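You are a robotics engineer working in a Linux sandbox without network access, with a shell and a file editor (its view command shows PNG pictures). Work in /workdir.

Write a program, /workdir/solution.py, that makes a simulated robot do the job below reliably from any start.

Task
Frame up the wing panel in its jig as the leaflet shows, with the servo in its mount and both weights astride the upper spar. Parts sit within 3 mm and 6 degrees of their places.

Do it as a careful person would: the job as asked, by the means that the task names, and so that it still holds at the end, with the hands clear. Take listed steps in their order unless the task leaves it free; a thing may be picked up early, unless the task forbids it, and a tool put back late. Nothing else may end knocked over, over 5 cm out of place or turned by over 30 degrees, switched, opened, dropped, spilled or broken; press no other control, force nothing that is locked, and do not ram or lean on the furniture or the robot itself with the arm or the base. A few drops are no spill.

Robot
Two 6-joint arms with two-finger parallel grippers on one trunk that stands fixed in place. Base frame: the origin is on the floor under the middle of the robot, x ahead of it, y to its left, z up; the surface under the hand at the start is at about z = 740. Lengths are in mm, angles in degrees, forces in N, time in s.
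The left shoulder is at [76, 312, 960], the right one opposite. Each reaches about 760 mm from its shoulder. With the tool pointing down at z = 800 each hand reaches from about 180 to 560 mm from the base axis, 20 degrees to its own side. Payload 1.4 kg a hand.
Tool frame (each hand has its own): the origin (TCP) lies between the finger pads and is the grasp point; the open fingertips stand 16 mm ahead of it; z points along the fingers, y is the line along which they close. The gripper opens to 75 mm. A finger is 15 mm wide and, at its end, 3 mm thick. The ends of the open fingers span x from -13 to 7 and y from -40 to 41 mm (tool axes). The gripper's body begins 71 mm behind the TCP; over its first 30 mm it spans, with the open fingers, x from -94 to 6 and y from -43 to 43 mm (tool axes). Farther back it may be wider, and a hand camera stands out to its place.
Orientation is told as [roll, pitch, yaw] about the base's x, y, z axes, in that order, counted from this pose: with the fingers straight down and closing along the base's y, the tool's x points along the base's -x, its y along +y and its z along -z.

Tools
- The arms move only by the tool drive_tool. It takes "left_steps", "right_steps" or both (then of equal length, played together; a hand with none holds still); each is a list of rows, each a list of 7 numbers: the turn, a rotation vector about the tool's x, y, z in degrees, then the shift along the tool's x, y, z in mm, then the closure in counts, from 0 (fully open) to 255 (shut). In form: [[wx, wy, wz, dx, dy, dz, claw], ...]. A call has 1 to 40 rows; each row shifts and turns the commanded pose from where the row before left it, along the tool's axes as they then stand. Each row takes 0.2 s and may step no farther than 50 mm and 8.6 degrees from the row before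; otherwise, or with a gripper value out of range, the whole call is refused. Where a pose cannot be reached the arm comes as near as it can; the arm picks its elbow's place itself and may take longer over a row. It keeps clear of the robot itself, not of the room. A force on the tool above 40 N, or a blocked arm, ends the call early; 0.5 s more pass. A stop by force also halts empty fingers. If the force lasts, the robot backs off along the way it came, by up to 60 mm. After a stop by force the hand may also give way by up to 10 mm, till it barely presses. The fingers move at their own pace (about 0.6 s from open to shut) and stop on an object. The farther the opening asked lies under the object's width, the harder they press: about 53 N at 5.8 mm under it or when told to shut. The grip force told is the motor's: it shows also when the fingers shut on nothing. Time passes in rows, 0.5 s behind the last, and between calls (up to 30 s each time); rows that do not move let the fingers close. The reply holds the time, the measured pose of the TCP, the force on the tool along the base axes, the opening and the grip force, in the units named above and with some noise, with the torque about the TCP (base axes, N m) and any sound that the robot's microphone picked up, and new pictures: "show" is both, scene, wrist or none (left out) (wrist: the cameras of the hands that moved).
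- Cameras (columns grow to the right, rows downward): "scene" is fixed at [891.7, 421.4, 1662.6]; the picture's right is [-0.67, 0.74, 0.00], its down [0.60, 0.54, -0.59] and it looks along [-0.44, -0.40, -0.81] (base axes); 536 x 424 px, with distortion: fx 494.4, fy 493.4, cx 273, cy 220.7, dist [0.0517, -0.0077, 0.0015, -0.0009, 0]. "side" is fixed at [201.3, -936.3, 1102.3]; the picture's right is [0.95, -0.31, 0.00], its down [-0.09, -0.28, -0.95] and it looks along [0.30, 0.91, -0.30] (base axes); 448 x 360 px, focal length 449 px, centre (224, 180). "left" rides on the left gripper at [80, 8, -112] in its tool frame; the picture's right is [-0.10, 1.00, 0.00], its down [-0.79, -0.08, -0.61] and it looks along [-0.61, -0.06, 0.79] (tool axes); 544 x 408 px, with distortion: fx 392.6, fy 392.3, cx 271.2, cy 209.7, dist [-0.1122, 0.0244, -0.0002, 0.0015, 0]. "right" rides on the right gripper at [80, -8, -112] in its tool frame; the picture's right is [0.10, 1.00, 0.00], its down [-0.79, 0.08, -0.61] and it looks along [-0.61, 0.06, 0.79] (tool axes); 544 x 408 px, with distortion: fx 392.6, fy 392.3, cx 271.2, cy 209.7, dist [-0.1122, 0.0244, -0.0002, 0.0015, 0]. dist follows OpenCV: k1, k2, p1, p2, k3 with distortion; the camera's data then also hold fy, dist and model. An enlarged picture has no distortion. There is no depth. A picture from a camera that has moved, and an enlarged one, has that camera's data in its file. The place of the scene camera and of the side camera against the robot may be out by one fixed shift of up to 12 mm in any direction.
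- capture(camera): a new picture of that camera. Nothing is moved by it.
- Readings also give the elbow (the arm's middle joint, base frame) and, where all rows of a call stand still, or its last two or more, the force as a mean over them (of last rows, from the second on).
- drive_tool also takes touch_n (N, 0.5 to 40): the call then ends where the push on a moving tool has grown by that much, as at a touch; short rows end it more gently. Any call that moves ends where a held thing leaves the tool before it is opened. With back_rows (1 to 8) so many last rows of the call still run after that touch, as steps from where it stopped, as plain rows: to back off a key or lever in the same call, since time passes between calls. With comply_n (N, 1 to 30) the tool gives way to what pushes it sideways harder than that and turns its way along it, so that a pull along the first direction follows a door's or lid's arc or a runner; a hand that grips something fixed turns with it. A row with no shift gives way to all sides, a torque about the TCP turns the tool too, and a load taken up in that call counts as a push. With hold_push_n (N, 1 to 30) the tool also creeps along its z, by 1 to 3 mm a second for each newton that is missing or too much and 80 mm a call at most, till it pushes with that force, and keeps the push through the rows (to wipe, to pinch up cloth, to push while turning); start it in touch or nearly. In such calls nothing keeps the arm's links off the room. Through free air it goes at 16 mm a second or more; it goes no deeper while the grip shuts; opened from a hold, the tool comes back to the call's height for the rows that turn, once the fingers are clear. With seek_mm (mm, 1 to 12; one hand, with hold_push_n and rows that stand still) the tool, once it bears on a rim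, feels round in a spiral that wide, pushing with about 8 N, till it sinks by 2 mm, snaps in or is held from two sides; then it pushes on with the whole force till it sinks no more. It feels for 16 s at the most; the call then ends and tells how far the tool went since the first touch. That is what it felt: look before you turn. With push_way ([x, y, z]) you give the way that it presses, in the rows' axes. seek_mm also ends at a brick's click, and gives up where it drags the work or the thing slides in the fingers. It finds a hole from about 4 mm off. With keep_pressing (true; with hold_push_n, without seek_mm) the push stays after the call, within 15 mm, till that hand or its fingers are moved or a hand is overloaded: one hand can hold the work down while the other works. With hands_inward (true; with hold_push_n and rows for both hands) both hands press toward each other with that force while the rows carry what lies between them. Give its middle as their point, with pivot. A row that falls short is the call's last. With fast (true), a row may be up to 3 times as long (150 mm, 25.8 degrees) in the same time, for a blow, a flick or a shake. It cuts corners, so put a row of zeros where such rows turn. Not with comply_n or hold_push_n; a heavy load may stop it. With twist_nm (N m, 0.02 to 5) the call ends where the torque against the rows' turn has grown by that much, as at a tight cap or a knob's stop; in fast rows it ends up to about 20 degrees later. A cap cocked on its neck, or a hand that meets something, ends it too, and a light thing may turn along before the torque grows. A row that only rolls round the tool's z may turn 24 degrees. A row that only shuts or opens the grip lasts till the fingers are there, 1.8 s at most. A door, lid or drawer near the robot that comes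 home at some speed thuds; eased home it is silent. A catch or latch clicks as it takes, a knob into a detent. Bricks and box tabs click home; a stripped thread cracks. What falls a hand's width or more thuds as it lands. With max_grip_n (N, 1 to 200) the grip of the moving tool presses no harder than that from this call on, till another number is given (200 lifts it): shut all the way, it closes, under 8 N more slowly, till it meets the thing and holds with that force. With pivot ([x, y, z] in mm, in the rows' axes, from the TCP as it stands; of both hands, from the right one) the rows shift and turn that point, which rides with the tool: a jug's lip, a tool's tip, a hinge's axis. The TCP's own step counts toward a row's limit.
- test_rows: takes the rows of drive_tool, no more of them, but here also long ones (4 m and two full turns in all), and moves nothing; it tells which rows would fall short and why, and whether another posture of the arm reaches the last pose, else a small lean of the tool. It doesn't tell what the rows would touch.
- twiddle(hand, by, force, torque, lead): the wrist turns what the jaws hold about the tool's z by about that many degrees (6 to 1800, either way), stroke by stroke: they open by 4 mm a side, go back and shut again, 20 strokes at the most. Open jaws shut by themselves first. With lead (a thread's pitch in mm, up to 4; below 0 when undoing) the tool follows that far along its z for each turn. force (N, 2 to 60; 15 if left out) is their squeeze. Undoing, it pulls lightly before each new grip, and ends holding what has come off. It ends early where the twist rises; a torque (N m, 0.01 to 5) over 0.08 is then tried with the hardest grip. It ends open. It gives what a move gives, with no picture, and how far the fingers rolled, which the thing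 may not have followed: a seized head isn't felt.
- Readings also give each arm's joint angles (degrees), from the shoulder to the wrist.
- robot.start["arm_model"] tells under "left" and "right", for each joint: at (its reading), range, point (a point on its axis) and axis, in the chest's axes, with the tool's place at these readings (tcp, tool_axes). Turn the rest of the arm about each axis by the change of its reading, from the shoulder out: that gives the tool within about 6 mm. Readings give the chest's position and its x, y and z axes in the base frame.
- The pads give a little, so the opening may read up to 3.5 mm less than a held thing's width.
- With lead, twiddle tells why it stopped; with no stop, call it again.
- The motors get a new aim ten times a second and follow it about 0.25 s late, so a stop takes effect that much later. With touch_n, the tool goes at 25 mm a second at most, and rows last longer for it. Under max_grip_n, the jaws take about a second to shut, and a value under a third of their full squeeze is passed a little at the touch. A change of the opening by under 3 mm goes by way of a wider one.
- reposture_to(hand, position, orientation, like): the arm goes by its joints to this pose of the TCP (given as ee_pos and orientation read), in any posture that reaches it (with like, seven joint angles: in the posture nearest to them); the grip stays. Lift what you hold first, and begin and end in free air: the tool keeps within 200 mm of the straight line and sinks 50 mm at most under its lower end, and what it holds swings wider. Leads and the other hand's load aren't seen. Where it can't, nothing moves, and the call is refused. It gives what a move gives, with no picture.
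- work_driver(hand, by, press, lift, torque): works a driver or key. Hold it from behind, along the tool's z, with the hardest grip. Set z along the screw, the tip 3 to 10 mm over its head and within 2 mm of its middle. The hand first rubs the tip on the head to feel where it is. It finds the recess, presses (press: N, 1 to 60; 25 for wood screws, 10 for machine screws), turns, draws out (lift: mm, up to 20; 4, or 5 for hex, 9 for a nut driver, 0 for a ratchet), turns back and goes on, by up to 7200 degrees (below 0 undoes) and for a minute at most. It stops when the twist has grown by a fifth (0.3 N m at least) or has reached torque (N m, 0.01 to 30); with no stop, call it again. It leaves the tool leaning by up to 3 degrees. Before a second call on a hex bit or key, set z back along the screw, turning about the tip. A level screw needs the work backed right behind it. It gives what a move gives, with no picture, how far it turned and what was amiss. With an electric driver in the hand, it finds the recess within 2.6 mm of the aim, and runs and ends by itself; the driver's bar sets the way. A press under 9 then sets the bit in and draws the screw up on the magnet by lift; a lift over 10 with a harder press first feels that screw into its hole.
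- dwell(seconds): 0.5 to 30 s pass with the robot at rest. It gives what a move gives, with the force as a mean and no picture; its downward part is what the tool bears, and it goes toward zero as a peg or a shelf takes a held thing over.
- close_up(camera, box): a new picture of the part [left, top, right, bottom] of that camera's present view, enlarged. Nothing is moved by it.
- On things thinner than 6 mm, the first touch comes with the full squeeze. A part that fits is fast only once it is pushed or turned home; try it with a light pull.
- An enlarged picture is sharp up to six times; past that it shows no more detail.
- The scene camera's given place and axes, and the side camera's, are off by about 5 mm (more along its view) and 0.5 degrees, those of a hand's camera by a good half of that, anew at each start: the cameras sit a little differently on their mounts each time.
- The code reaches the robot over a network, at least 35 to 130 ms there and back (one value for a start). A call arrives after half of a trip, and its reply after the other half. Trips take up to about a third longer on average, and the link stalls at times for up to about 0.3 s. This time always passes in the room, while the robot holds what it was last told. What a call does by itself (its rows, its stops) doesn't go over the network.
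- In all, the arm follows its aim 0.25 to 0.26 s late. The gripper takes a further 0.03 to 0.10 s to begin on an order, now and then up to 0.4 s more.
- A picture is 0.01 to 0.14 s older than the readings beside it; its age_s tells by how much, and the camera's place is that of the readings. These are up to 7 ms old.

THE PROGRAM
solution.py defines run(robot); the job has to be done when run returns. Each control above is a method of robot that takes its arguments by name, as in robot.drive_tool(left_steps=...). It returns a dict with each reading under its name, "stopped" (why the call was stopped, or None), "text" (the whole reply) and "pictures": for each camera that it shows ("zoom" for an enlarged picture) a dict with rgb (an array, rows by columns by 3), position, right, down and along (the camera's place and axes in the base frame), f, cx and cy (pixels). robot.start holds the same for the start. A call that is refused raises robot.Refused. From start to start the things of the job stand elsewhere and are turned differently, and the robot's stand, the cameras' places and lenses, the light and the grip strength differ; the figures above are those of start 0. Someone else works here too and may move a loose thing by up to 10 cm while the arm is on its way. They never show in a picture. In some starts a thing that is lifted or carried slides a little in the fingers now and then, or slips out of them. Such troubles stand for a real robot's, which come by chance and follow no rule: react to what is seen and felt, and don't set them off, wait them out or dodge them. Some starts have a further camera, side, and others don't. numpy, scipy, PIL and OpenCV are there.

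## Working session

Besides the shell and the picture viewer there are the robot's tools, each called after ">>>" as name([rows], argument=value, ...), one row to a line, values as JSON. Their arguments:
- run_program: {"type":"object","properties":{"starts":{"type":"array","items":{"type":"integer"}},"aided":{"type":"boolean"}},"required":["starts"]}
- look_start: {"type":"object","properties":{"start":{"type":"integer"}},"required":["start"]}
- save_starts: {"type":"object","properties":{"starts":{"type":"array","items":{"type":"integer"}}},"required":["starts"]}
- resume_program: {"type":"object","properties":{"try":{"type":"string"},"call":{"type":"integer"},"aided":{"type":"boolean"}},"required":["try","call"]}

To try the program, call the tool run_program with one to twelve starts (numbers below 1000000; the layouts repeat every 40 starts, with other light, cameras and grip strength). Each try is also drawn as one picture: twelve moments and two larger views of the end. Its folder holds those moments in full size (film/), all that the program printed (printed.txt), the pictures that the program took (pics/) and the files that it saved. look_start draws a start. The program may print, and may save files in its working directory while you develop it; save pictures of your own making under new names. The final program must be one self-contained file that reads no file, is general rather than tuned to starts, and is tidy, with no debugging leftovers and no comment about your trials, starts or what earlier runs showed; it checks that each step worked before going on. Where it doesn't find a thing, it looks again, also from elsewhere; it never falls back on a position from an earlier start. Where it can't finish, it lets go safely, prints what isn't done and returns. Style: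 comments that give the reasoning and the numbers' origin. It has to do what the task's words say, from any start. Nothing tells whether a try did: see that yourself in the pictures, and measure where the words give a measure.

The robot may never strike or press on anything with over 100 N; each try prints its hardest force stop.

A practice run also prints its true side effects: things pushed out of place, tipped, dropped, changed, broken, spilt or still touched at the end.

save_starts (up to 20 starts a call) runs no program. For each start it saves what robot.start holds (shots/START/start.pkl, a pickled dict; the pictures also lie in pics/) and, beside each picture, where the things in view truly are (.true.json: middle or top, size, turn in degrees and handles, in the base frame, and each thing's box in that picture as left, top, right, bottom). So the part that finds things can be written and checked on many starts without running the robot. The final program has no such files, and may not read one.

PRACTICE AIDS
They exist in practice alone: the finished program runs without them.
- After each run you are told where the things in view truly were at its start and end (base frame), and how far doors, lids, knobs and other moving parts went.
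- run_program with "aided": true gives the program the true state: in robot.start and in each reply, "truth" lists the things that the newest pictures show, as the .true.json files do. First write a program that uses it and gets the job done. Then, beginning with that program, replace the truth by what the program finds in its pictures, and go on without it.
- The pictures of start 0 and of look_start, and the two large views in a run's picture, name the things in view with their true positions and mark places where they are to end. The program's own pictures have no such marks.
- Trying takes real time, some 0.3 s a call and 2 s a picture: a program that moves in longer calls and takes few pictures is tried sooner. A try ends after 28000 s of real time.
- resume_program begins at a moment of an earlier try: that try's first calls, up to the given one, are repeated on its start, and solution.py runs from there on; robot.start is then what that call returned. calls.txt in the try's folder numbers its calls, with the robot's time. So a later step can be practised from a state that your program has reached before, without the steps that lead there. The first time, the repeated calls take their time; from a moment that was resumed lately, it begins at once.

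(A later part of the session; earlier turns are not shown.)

View /workdir/pics/m.png

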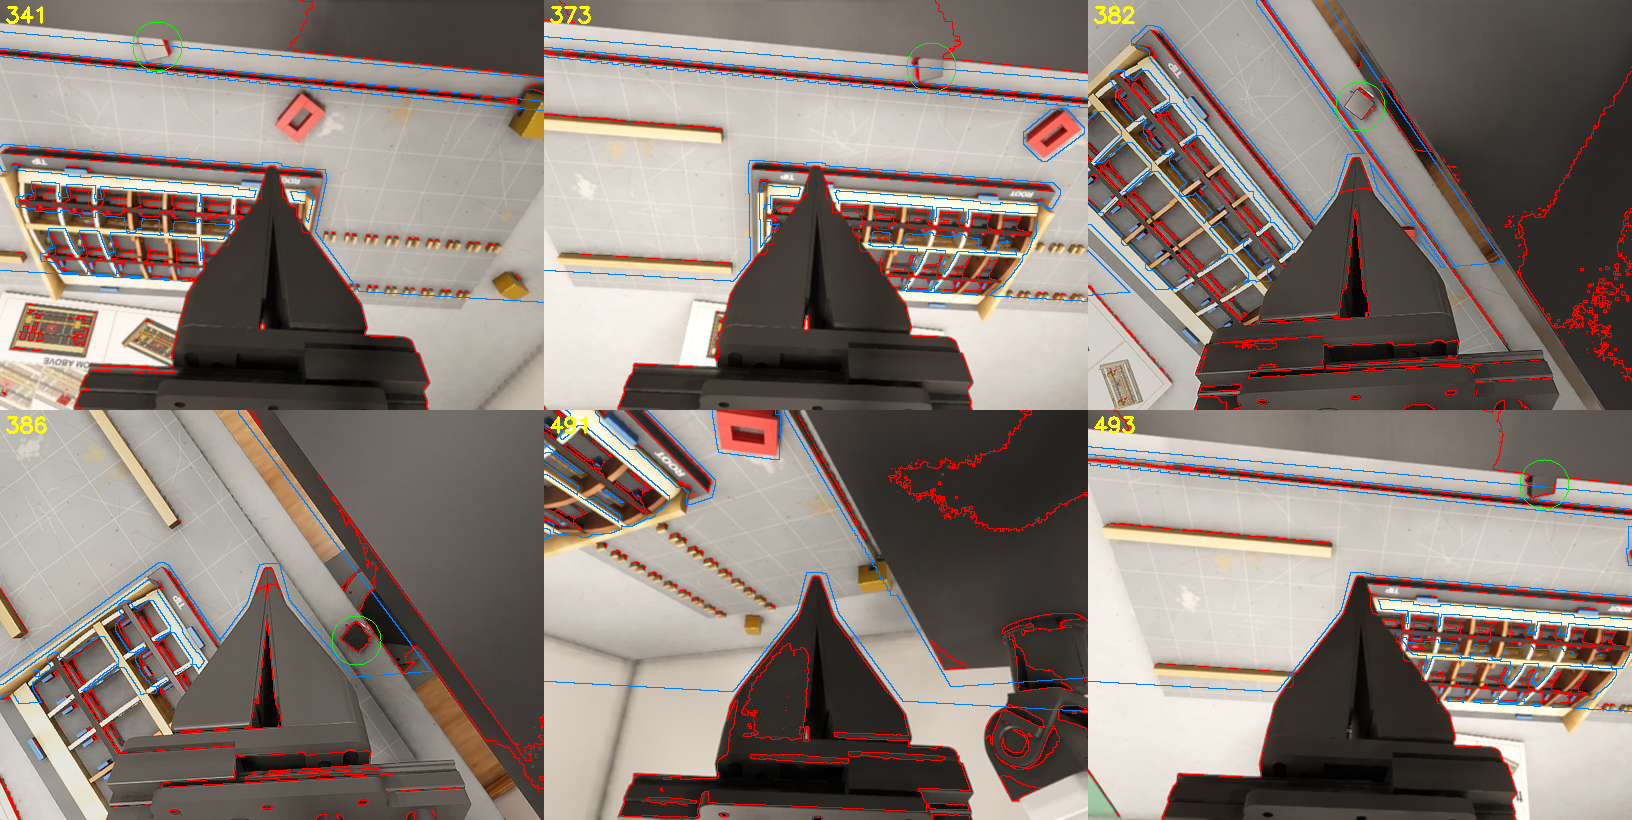

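```bash
cd /workdir; wc -l src/*; cat src/00_head* src/10_geometry* src/40_chain* src/50_arm*
```

```text
     9 src/00_head.py
    94 src/10_geometry.py
   431 src/20_vision.py
   116 src/30_models.py
   120 src/35_kinds.py
   139 src/40_chain.py
   266 src/50_arm.py
   341 src/60_cell.py
   310 src/65_finding.py
   194 src/70_planning.py
   166 src/80_handling.py
   190 src/90_job.py
  2376 total
"""Frames up a model wing panel in its jig, in the order of the leaflet."""
from itertools import product

import cv2
import numpy as np
from scipy.optimize import linear_sum_assignment
from scipy.spatial.transform import Rotation


# ======================================================================================
# Poses.  A pose is a 4x4 matrix in mm; a twist is (turn vector in rad, shift in mm).
# ======================================================================================

DEG = np.pi / 180
UP = np.array([0., 0., 1.])
TOOL_DOWN = np.diag([-1., 1., -1.])      # the tool's axes at orientation [0, 0, 0]


def pose(R=None, p=(0, 0, 0)):
    T = np.eye(4)
    if R is not None:
        T[:3, :3] = R
    T[:3, 3] = p
    return T


def at(x=0., y=0., z=0., roll=0., pitch=0., yaw=0.):
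    return pose(Rotation.from_euler('xyz', [roll, pitch, yaw], degrees=True).as_matrix(), (x, y, z))


def inv(T):
    return pose(T[:3, :3].T, -T[:3, :3].T @ T[:3, 3])


def apply(T, points):
    return np.asarray(points, float) @ T[:3, :3].T + T[:3, 3]


def turn(vector):
    return cv2.Rodrigues(np.asarray(vector, float))[0]


def turn_vector(R):
    return Rotation.from_matrix(R).as_rotvec()


def from_twist(t):
    return pose(turn(t[:3]), t[3:])


def to_twist(T):
    return np.r_[turn_vector(T[:3, :3]), T[:3, 3]]


def cross_matrix(v):
    return np.array([[0, -v[2], v[1]], [v[2], 0, -v[0]], [-v[1], v[0], 0]])


def adjoint(T):
    """Carries a twist from the frame T into the frame that T is given in."""
    A = np.zeros((6, 6))
    A[:3, :3] = A[3:, 3:] = T[:3, :3]
    A[3:, :3] = cross_matrix(T[:3, 3]) @ T[:3, :3]
    return A


def spread(degrees, mm):
    """Covariance of a twist from its standard deviations (one number, or one per axis)."""
    return np.diag(np.r_[np.ones(3) * degrees * DEG, np.ones(3) * mm] ** 2)


def carried(T, cov):
    A = adjoint(T)
    return A @ cov @ A.T


def shifted(T, by):
    return pose(T[:3, :3], T[:3, 3] + by)


def swung(T, point, vector):
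    """The pose turned about a point by a turn vector."""
    return at(*point) @ pose(turn(vector)) @ at(*-point) @ T


def heading(T):
    return np.degrees(np.arctan2(T[1, 0], T[0, 0]))


def tilt(T):
    return np.degrees(np.arccos(np.clip(T[2, 2], -1, 1)))


def long_axis(points):
    """The level direction in which points spread most."""
    return np.r_[np.linalg.svd(points[:, :2] - points[:, :2].mean(0), full_matrices=False)[2][0], 0]


def gap(A, B):
    """Distance (mm) and angle (degrees) between two poses."""
    t = to_twist(inv(A) @ B)
    return np.linalg.norm(t[3:]), np.degrees(np.linalg.norm(t[:3]))

# ======================================================================================
# Kinematics, and a filter that learns where the hands truly are from pictures of the jig.
# ======================================================================================

JOINTS = [0, 1, 3, 4, 5, 6]              # the readings' third entry is no joint


class Chain:
    """An arm's kinematics in the base frame, from robot.start['arm_model']; angles in degrees."""

    MASSES = np.array([1.5, 1., .5, .4, .7])      # kg, upper arm to gripper; only ratios matter

    def __init__(self, model, chest):
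        self.zero = np.array(model['at'])[JOINTS]
        self.low, self.high = np.array(model['range'])[JOINTS].T
        self.points = np.array(model['point'])[JOINTS] + chest
        self.axes = np.array(model['axis'])[JOINTS]
        self.axes /= np.linalg.norm(self.axes, axis=1, keepdims=True)
        self.tool = pose(Rotation.from_matrix(np.array(model['tool_axes']).T).as_matrix(), model['tcp'] + chest)

    def forward(self, q):
        """The tool's pose, and a point on and the direction of each joint's axis."""
        R, p = np.eye(3), np.zeros(3)
        points, axes = np.zeros((6, 3)), np.zeros((6, 3))
        for i, (point, axis) in enumerate(zip(self.points, self.axes)):
            points[i], axes[i] = R @ point + p, R @ axis
            R = R @ turn(axis * (q[i] - self.zero[i]) * DEG)
            p = points[i] - R @ point
        return pose(R, p) @ self.tool, points, axes

    def pose(self, q):
        return self.forward(q)[0]

    def jacobian(self, q):
        """The tool's pose and its twist (in its own frame) per degree of each joint."""
        T, points, axes = self.forward(q)
        R = T[:3, :3]
        return T, np.vstack([(axes @ R).T, (np.cross(axes, T[:3, 3] - points) @ R).T]) * DEG

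    def torques(self, q):
        """Gravity's torque on each joint in N m; the joints give way in proportion to it."""
        T, points, axes = self.forward(q)
        middles = np.vstack([(points[1:4] + points[2:5]) / 2, points[5], apply(T, (-44, 0, -95))])
        torques = np.zeros(6)
        for j in range(1, 5):
            moment = self.MASSES[j - 1:] @ (middles[j - 1:] - points[j])
            torques[j] = (axes[j, 1] * moment[0] - axes[j, 0] * moment[1]) * 9.81e-3
        return torques

    def guess(self, T):
        """An elbow-up posture that faces the pose, to start the solver from."""
        q = np.array([self.zero[0], 30., 85., 60., 90., 0.])
        wrist = apply(T, (-44, 0, -165)) - self.points[0]
        now = self.points[3] - self.points[0]
        q[0] += self.axes[0, 2] * np.degrees(np.arctan2(wrist[1], wrist[0]) - np.arctan2(now[1], now[0]))
        left = self.pose(q)[:3, :3].T @ T[:3, :3]
        sense = (self.tool[:3, :3].T @ self.axes[5])[2]
        q[5] = np.sign(sense) * np.degrees(np.arctan2(left[1, 0] - left[0, 1], left[0, 0] + left[1, 1]))
        return q

    def solve(self, T, q=None):
        """The joints that come nearest to a pose, and how far off (mm) that leaves the tool."""
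        q = self.guess(T) if q is None else np.array(q, float)
        lever = np.array([200., 200., 200., 1., 1., 1.])
        for _ in range(25):
            now, J = self.jacobian(q)
            miss, J = to_twist(inv(now) @ T) * lever, J * lever[:, None]
            if np.linalg.norm(miss) < .005:
                break
            step = np.linalg.solve(J.T @ J + .002 * np.eye(6), J.T @ miss)
            q = np.clip(q + step * min(1, 20 / max(abs(step).max(), 1e-9)), self.low, self.high)
            q[2] = max(q[2], 18)           # the elbow is straight at 14 degrees
        return q, np.linalg.norm(miss)

    def ease(self, q):
        """Degrees left to the nearest joint limit or to a nearly straight elbow."""
        return min((q - self.low).min(), (self.high - q).min(), (q[2] - 28) / 2)


class Calibration:
    """Kalman filter for the jig's place and each arm's errors.

    true joint = reading + offset + flex * gravity torque + slack.  Slack stands for play and
    whatever else the model lacks: it is forgotten as the joints move on.  The camera sits on
    the hand with an error of its own.
    """

    OFFSET, FLEX, SLACK, MOUNT = (np.arange(6) + 6 * k for k in range(4))
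    SLACK_DEGREES = np.array([.15, .15, .2, .2, .12, .12])

    def __init__(self):
        self.jig = at(470, -85, 766)       # in the base frame; the search begins in the middle of the arms' reach
        self.first = {'left': 6, 'right': 30}
        # Sizes of the errors: from the robot's description; flex in degrees per N m, as fitted.
        arm = np.r_[1.5, 1.5, 2., 2., 2., 2.5, 1e-3, .1, .15, .4, .6, 1e-3, self.SLACK_DEGREES,
                    [.35 * DEG] * 3, [2.] * 3]
        self.cov = np.diag(np.r_[.05 * DEG, .05 * DEG, 3 * DEG, 50, 60, 2, arm, arm] ** 2)
        self.state = np.zeros(54)
        for first in self.first.values():
            self.state[first + self.FLEX] = 0, .05, .4, .45, .8, 0

    def part(self, side, which):
        return self.state[self.first[side] + which]

    def true_joints(self, side, chain, q):
        return (q + self.part(side, self.OFFSET) + self.part(side, self.SLACK)
                + self.part(side, self.FLEX) * chain.torques(q))

    def drift(self, side, travel):
        """Lets the slack fade after the joints have moved by so many degrees."""
        i = self.first[side] + self.SLACK
        keep = np.exp(-travel / 25 - .25 * min(travel, 1.))
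        self.state[i] *= keep
        self.cov[i] *= keep
        self.cov[:, i] *= keep
        self.cov[i, i] += (1 - keep ** 2) * self.SLACK_DEGREES ** 2

    def camera(self, side, chain, mount, q):
        """The camera's pose in the jig's frame, and its twist per unit of the state."""
        tool, J = chain.jacobian(self.true_joints(side, chain, q))
        mount = mount @ from_twist(self.part(side, self.MOUNT))
        T, J = inv(self.jig) @ tool @ mount, adjoint(inv(mount)) @ J
        H, first = np.zeros((6, 54)), self.first[side]
        H[:, :6] = -adjoint(inv(T))
        H[:, first + self.OFFSET] = H[:, first + self.SLACK] = J
        H[:, first + self.FLEX] = J * chain.torques(q)
        H[:, first + self.MOUNT] = np.eye(6)
        return T, H

    def update(self, H, miss, information):
        """Takes in a measured twist; its information matrix may be singular."""
        gain = self.cov @ H.T @ np.linalg.solve(np.eye(6) + information @ H @ self.cov @ H.T, information)
        self.state += gain @ miss
        self.cov -= gain @ H @ self.cov
        self.cov = (self.cov + self.cov.T) / 2
        self.jig = self.jig @ from_twist(self.state[:6])
        self.state[:6] = 0


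# ======================================================================================
# Moving.  Friction acts joint by joint, so the arms are steered in joint space.
# ======================================================================================

SAFE_Z = 60.                             # 15 mm over the tallest thing in the finished panel


class Trouble(Exception):
    """A step did not go as planned."""


class Missing(Trouble):
    """A step cannot be done, so trying again is no use."""


class Unreachable(Trouble):
    """A pose is out of reach; nothing has moved."""


def chest_gap(tool):
    """How far a hand with this pose in the base frame stays from the robot's chest."""
    x, _, z = apply(tool, HAND_OUTLINE).T
    return np.maximum(x - CHEST_FRONT, z - CHEST_TOP).min()


def over_leaflet(points):
    """The least height of points over the leaflet, which leans back on its stand behind the jig."""
    x, y, z = points.T
    return np.where(abs(y) < 250, z - TABLE_Z - 2.4 * (x - 185), 1e3).min()


def row_between(A, B, share=1.):
    """Turn (degrees) and shift for a share of the way between two poses, as finely as the robot takes them."""
    step = to_twist(inv(A) @ B) * share
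    return [*(step[:3] / DEG).round(2).tolist(), *step[3:].round(1).tolist()]


class Arm:
    """One arm.  Poses given to it are true poses of the tool in the jig's frame."""

    LAG = np.array([.12, .5, .25, .25, .2, .12])   # degrees by which friction makes a joint trail its aim
    STIFFNESS = np.array([80., 80., 80., 10., 10., 10.]) * DEG      # N m a degree, from pressing on the bench

    def __init__(self, robot, side, calibration):
        start = robot.start
        self.robot, self.side, self.calibration = robot, side, calibration
        self.sign = 1 if side == 'left' else -1      # of y on this arm's side
        self.chain = Chain(start['arm_model'][side], np.array([0., 0., start['chest position'][2]]).round())
        self.q = np.array(start[side + '_joint angles'])[JOINTS]
        self.aim = self.note(start)        # the commanded pose, from which the next row steps
        self.aimed = self.q.copy()
        self.leads = np.array([-self.LAG, self.LAG])      # of the aim over each joint, falling and rising
        self.lens = start['pictures'][side]
        self.mount = inv(self.aim) @ View(self.lens).told
        self.claw, self.load, self.move, self.parked = 0, None, None, False

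    def note(self, reply):
        read = at(*reply[self.side + '_ee_pos'], *reply[self.side + '_orientation']) @ pose(TOOL_DOWN)
        q = self.chain.solve(read, np.array(reply[self.side + '_joint angles'])[JOINTS])[0]
        self.calibration.drift(self.side, abs(q - self.q).max())
        self.q, self.opening, self.squeeze = q, reply[self.side + '_gripper_width'], reply[self.side + '_grip_force']
        self.force = np.linalg.norm(reply[self.side + '_ft_force'])
        return read

    def tool(self, q=None):
        q = self.calibration.true_joints(self.side, self.chain, self.q if q is None else q)
        return inv(self.calibration.jig) @ self.chain.pose(q)

    def camera_mount(self):
        return self.mount @ from_twist(self.calibration.part(self.side, Calibration.MOUNT))

    def joints_for(self, T, near=None):
        """The readings at which the tool truly has this pose, or None if it is out of reach."""
        q, miss = self.chain.solve(self.calibration.jig @ T, near)
        if miss > .2:
            return None
        reading = q
        for _ in range(2):
            reading = reading + q - self.calibration.true_joints(self.side, self.chain, reading)
        return reading

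    def ease(self, T):
        """Degrees to spare at this pose, with 2.5 mm from the robot's chest counting as one.

        It is below zero if the pose is out of reach, or by the wall, the leaflet or the parked arm.
        """
        in_base, points = self.calibration.jig @ T, apply(T, BODY_POINTS)
        barred = (np.linalg.norm(in_base[:3, 3] - self.chain.points[1]) > 740 or points[:, 1].max() > TABLE_Y[1] - 15
                  or over_leaflet(points) < 0 or T[1, 3] * self.sign < -250)
        q = None if barred else self.joints_for(T)
        if q is None:
            return -9.
        return min(self.chain.ease(q), chest_gap(in_base) / 2.5, chest_gap(self.chain.pose(q)) / 2.5)

    def headroom(self, T, floor=SAFE_Z, load=None):
        """By how much the hand and its load pass over the floor, the robot's chest and the leaflet."""
        points = apply(T, HAND_OUTLINE if load is None else np.vstack([HAND_OUTLINE, load]))
        x, _, z = apply(self.calibration.jig, points).T
        over_chest = np.where(x < CHEST_FRONT + 12, z - CHEST_TOP - 40, 1e3)
        return min(points[:, 2].min() - floor, over_chest.min(), over_leaflet(points))

    def raised(self, T):
        """The pose, lifted as far as it needs for travelling with the present load."""
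        load = None if self.load is None else apply(self.load.T, self.load.kind.outline)
        return shifted(T, UP * max(0, -self.headroom(T, load=load)))

    def play(self, aims, claw=None, **options):
        """Drives through joint aims, one row each; claw: one count, or one for each aim."""
        self.parked, rows = False, []
        for q, self.claw in zip(aims, np.broadcast_to(self.claw if claw is None else claw, len(aims))):
            T = self.chain.pose(q)
            distance, angle = gap(self.aim, T)
            for left in range(int(max(distance / 48, angle / 8)) + 1, 0, -1):      # a row's limits
                row = row_between(self.aim, T, 1 / left)
                self.aim = self.aim @ pose(turn(np.array(row[:3]) * DEG), row[3:])
                rows.append(row + [int(self.claw)])
        self.aimed = np.array(aims[-1])
        for first in range(0, len(rows), 40):
            reply = self.robot.drive_tool(**{self.side + '_steps': rows[first:first + 40]}, **options)
            self.note(reply)
            if reply['stopped']:
                self.forget_aim()
                raise Trouble(f'the {self.side} arm stopped short: {reply["stopped"]}')

    def forget_aim(self):
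        """What the robot has not played is lost from its command, which then stands about where the tool is."""
        self.aimed = self.q + np.clip(self.aimed - self.q, *self.leads)
        self.aim = self.chain.pose(self.aimed)

    def by_chest(self, q):
        return chest_gap(self.chain.pose(q)) < 50

    def try_out(self, aims):
        """Asks the robot whether it would play these aims in full."""
        poses = [self.aim] + [self.chain.pose(q) for q in aims[::-1][::len(aims) // 40 + 1][::-1]]
        rows = [row_between(A, B) + [int(self.claw)] for A, B in zip(poses, poses[1:])]
        if 'hand would fall short' in self.robot.test_rows(**{self.side + '_steps': rows})['text']:
            raise Unreachable(f'the {self.side} arm would come too near the robot itself')

    def strain(self, q, force):
        """Degrees by which the aims must lie beyond the joints to bear the load and push with a force (N).

        The wrist is far softer than the arm, so merely aiming deeper would also push sideways.
        """
        T, J = self.chain.jacobian(q)
        force = force + UP * 9.81 * (self.load.kind.kg if self.load else 0)
        return force @ T[:3, :3] @ (J[3:] - cross_matrix(FINGERTIP[:3, 3]) @ J[:3]) / DEG / 1e3 / self.STIFFNESS

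    def follow(self, path, claw=None, free=True, forces=None):
        """Plays a path with each joint's aim led by its friction lag; in free air it learns these leads."""
        aims, where, turned = [], self.q.copy(), self.q.copy()
        lead, sense = np.clip(self.aimed - self.q - self.strain(self.q, 0), *self.leads), np.zeros(6)
        for q, force in zip(path, np.zeros(len(path)) if forces is None else forces):
            moves = abs(q - where) > .05
            turned = np.where(moves & (np.sign(q - where) != sense), where, turned)
            sense, where = np.where(moves, np.sign(q - where), sense), np.where(moves, q, where)
            lead = np.choose(sense.astype(int) + 1, (self.leads[0], lead, self.leads[1]))
            aims.append(where + lead + self.strain(q, force))
        if free and self.by_chest(aims[-1]):
            self.try_out(aims)
        self.play(aims, claw)
        if free and self.load is not None and self.load.kind.kg:       # a weight swings on for a second
            self.play(aims[-1:] * 3)
        # Friction leaves the tool 5 mm short, and more in stiff joints, where it also shows in the force.
        if free and gap(self.chain.pose(where), self.chain.pose(self.q))[0] > 8 + .4 * min(self.force, 10):
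            if self.force < 7:             # with nothing in the way, the robot has held it back
                self.forget_aim()
            raise Trouble(f'the {self.side} arm was held up')
        if free:                           # a stop scatters by 0.15 degrees, so each one counts for a fifth
            miss = np.clip(where - self.q, -.5, .5) * (abs(where - turned) > .3)
            self.leads += miss * np.where(np.array([[-1], [1]]) == sense, .2, .07)
            self.leads.sort(0)

    def line(self, start, T, pace):
        """Joints from the start joints along a straight line to a pose; pace: mm a row."""
        A, path = self.tool(start), [start]
        twist, rows = to_twist(inv(A) @ T), int(gap(A, T)[0] / pace) + 1
        for share in np.arange(1, rows + 1) / rows:
            path.append(self.joints_for(A @ from_twist(twist * share), path[-1]))
            if path[-1] is None:
                raise Unreachable(f'the {self.side} arm cannot reach {T[:3, 3].round()}')
        return path[1:]

    def crossing(self, start, goal, pace):
        """Joints for the way between two raised postures.

        The tool turns as the joints do, which keeps them in range.  Its point goes in a straight
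        line, under an arch where the hand or its load needs one.
        """
        A, B = self.tool(start), self.tool(goal)
        distance, angle = gap(A, B)
        rows = int(np.ceil(max(distance / pace, max(angle, abs(goal - start).max()) / 5) * 1.5 + .5))
        shares = .5 - .5 * np.cos(np.pi * np.arange(1, rows) / rows)
        joints = [start + (goal - start) * share for share in shares]
        poses = [pose(self.tool(q)[:3, :3], A[:3, 3] + (B - A)[:3, 3] * share) for q, share in zip(joints, shares)]
        lifts = [self.raised(T)[2, 3] - T[2, 3] for T in poses]
        arch = [max(lift - 15 * abs(i - k) for k, lift in enumerate(lifts)) for i in range(len(lifts))]
        on_line = [self.joints_for(shifted(T, UP * lift), q) for T, lift, q in zip(poses, arch, joints)]
        return [q if found is None else found for q, found in zip(joints, on_line)] + [goal]

    def travel(self, T, opening=None):
        """Straight up, across, and straight down to the pose."""
        top = self.joints_for(self.raised(T))
        if top is None:
            raise Unreachable(f'the {self.side} arm cannot reach {T[:3, 3].round()}')
        here = self.tool()
        lift = self.raised(here)[2, 3] - here[2, 3]
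        path = self.line(self.q, shifted(here, min(lift, 12) * UP), 3)      # gently out of a clip or from between parts
        path += self.line(path[-1], self.raised(here), 12) if lift > 12 else []
        clear = len(path)                  # the fingers change their opening only from here on
        path += self.crossing(path[-1], top, 40 if self.load is None else 30)
        across = len(path)
        path += self.line(top, shifted(T, 4 * UP), 10) if self.raised(T)[2, 3] > T[2, 3] + 4 else []
        path += self.line(path[-1], T, 2.1)
        claws = [self.claw] * clear + [self.claw_for(opening)] * (len(path) - clear)
        if self.by_chest(path[-1]) and len(path) > across + 1:      # the way down is tried with the fingers set
            self.follow(path[:across], claws[:across])
            path, claws = path[across:], claws[across:]
        self.follow(path, claws)

    def slide(self, T, pace=3., opening=None, free=True):
        """A short, straight and slow move."""
        self.follow(self.line(self.q, T, pace), self.claw_for(opening), free)

    def back_off(self):
        self.follow(self.route([shifted(self.tool(), 15 * UP), shifted(self.tool(), 30 * UP)], 4))

    def route(self, poses, pace):
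        """Joints along straight lines through poses."""
        path = [self.q]
        for T in poses:
            path += self.line(path[-1], T, pace)
        return path[1:]

    def claw_for(self, opening):
        """The gripper's counts for an opening, as measured; None keeps it as it is."""
        if opening is None:
            return self.claw
        return int(round(np.interp(opening, (0, 12.3, 28, 51.1, 75), (255, 215, 160, 80, 0))))

    def rest(self, claw, **options):
        """Moves the fingers only.  With each aim in the middle of its friction band, the hand does not creep."""
        self.play([self.q + self.leads.mean(0)] * 3, claw, **options)

    def grip(self, newtons):
        try:
            self.rest(255, max_grip_n=newtons)
        except Trouble:                    # the first touch on a thin part is hard, and may stop the fingers
            self.rest(255, max_grip_n=newtons)

    def release(self, opening):
        self.load = None
        self.rest(self.claw_for(opening))
        if self.opening > opening + 2:     # the fingers swing wide at first, and may be late in coming back
            self.rest(self.claw)
        if self.opening > opening + 2 and self.squeeze > 3:      # on their way back they have shut on a clip
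            self.rest(self.claw_for(self.opening + 6))

    def park(self):
        """Out of the other arm's way, with the camera looking between the open fingers at the jig from the side."""
        if not self.parked:
            self.travel(at(-150, 400 * self.sign, 170, 0, -40, -43 * self.sign) @ pose(TOOL_DOWN),
                        75 if self.load is None else None)
            self.parked = True
```

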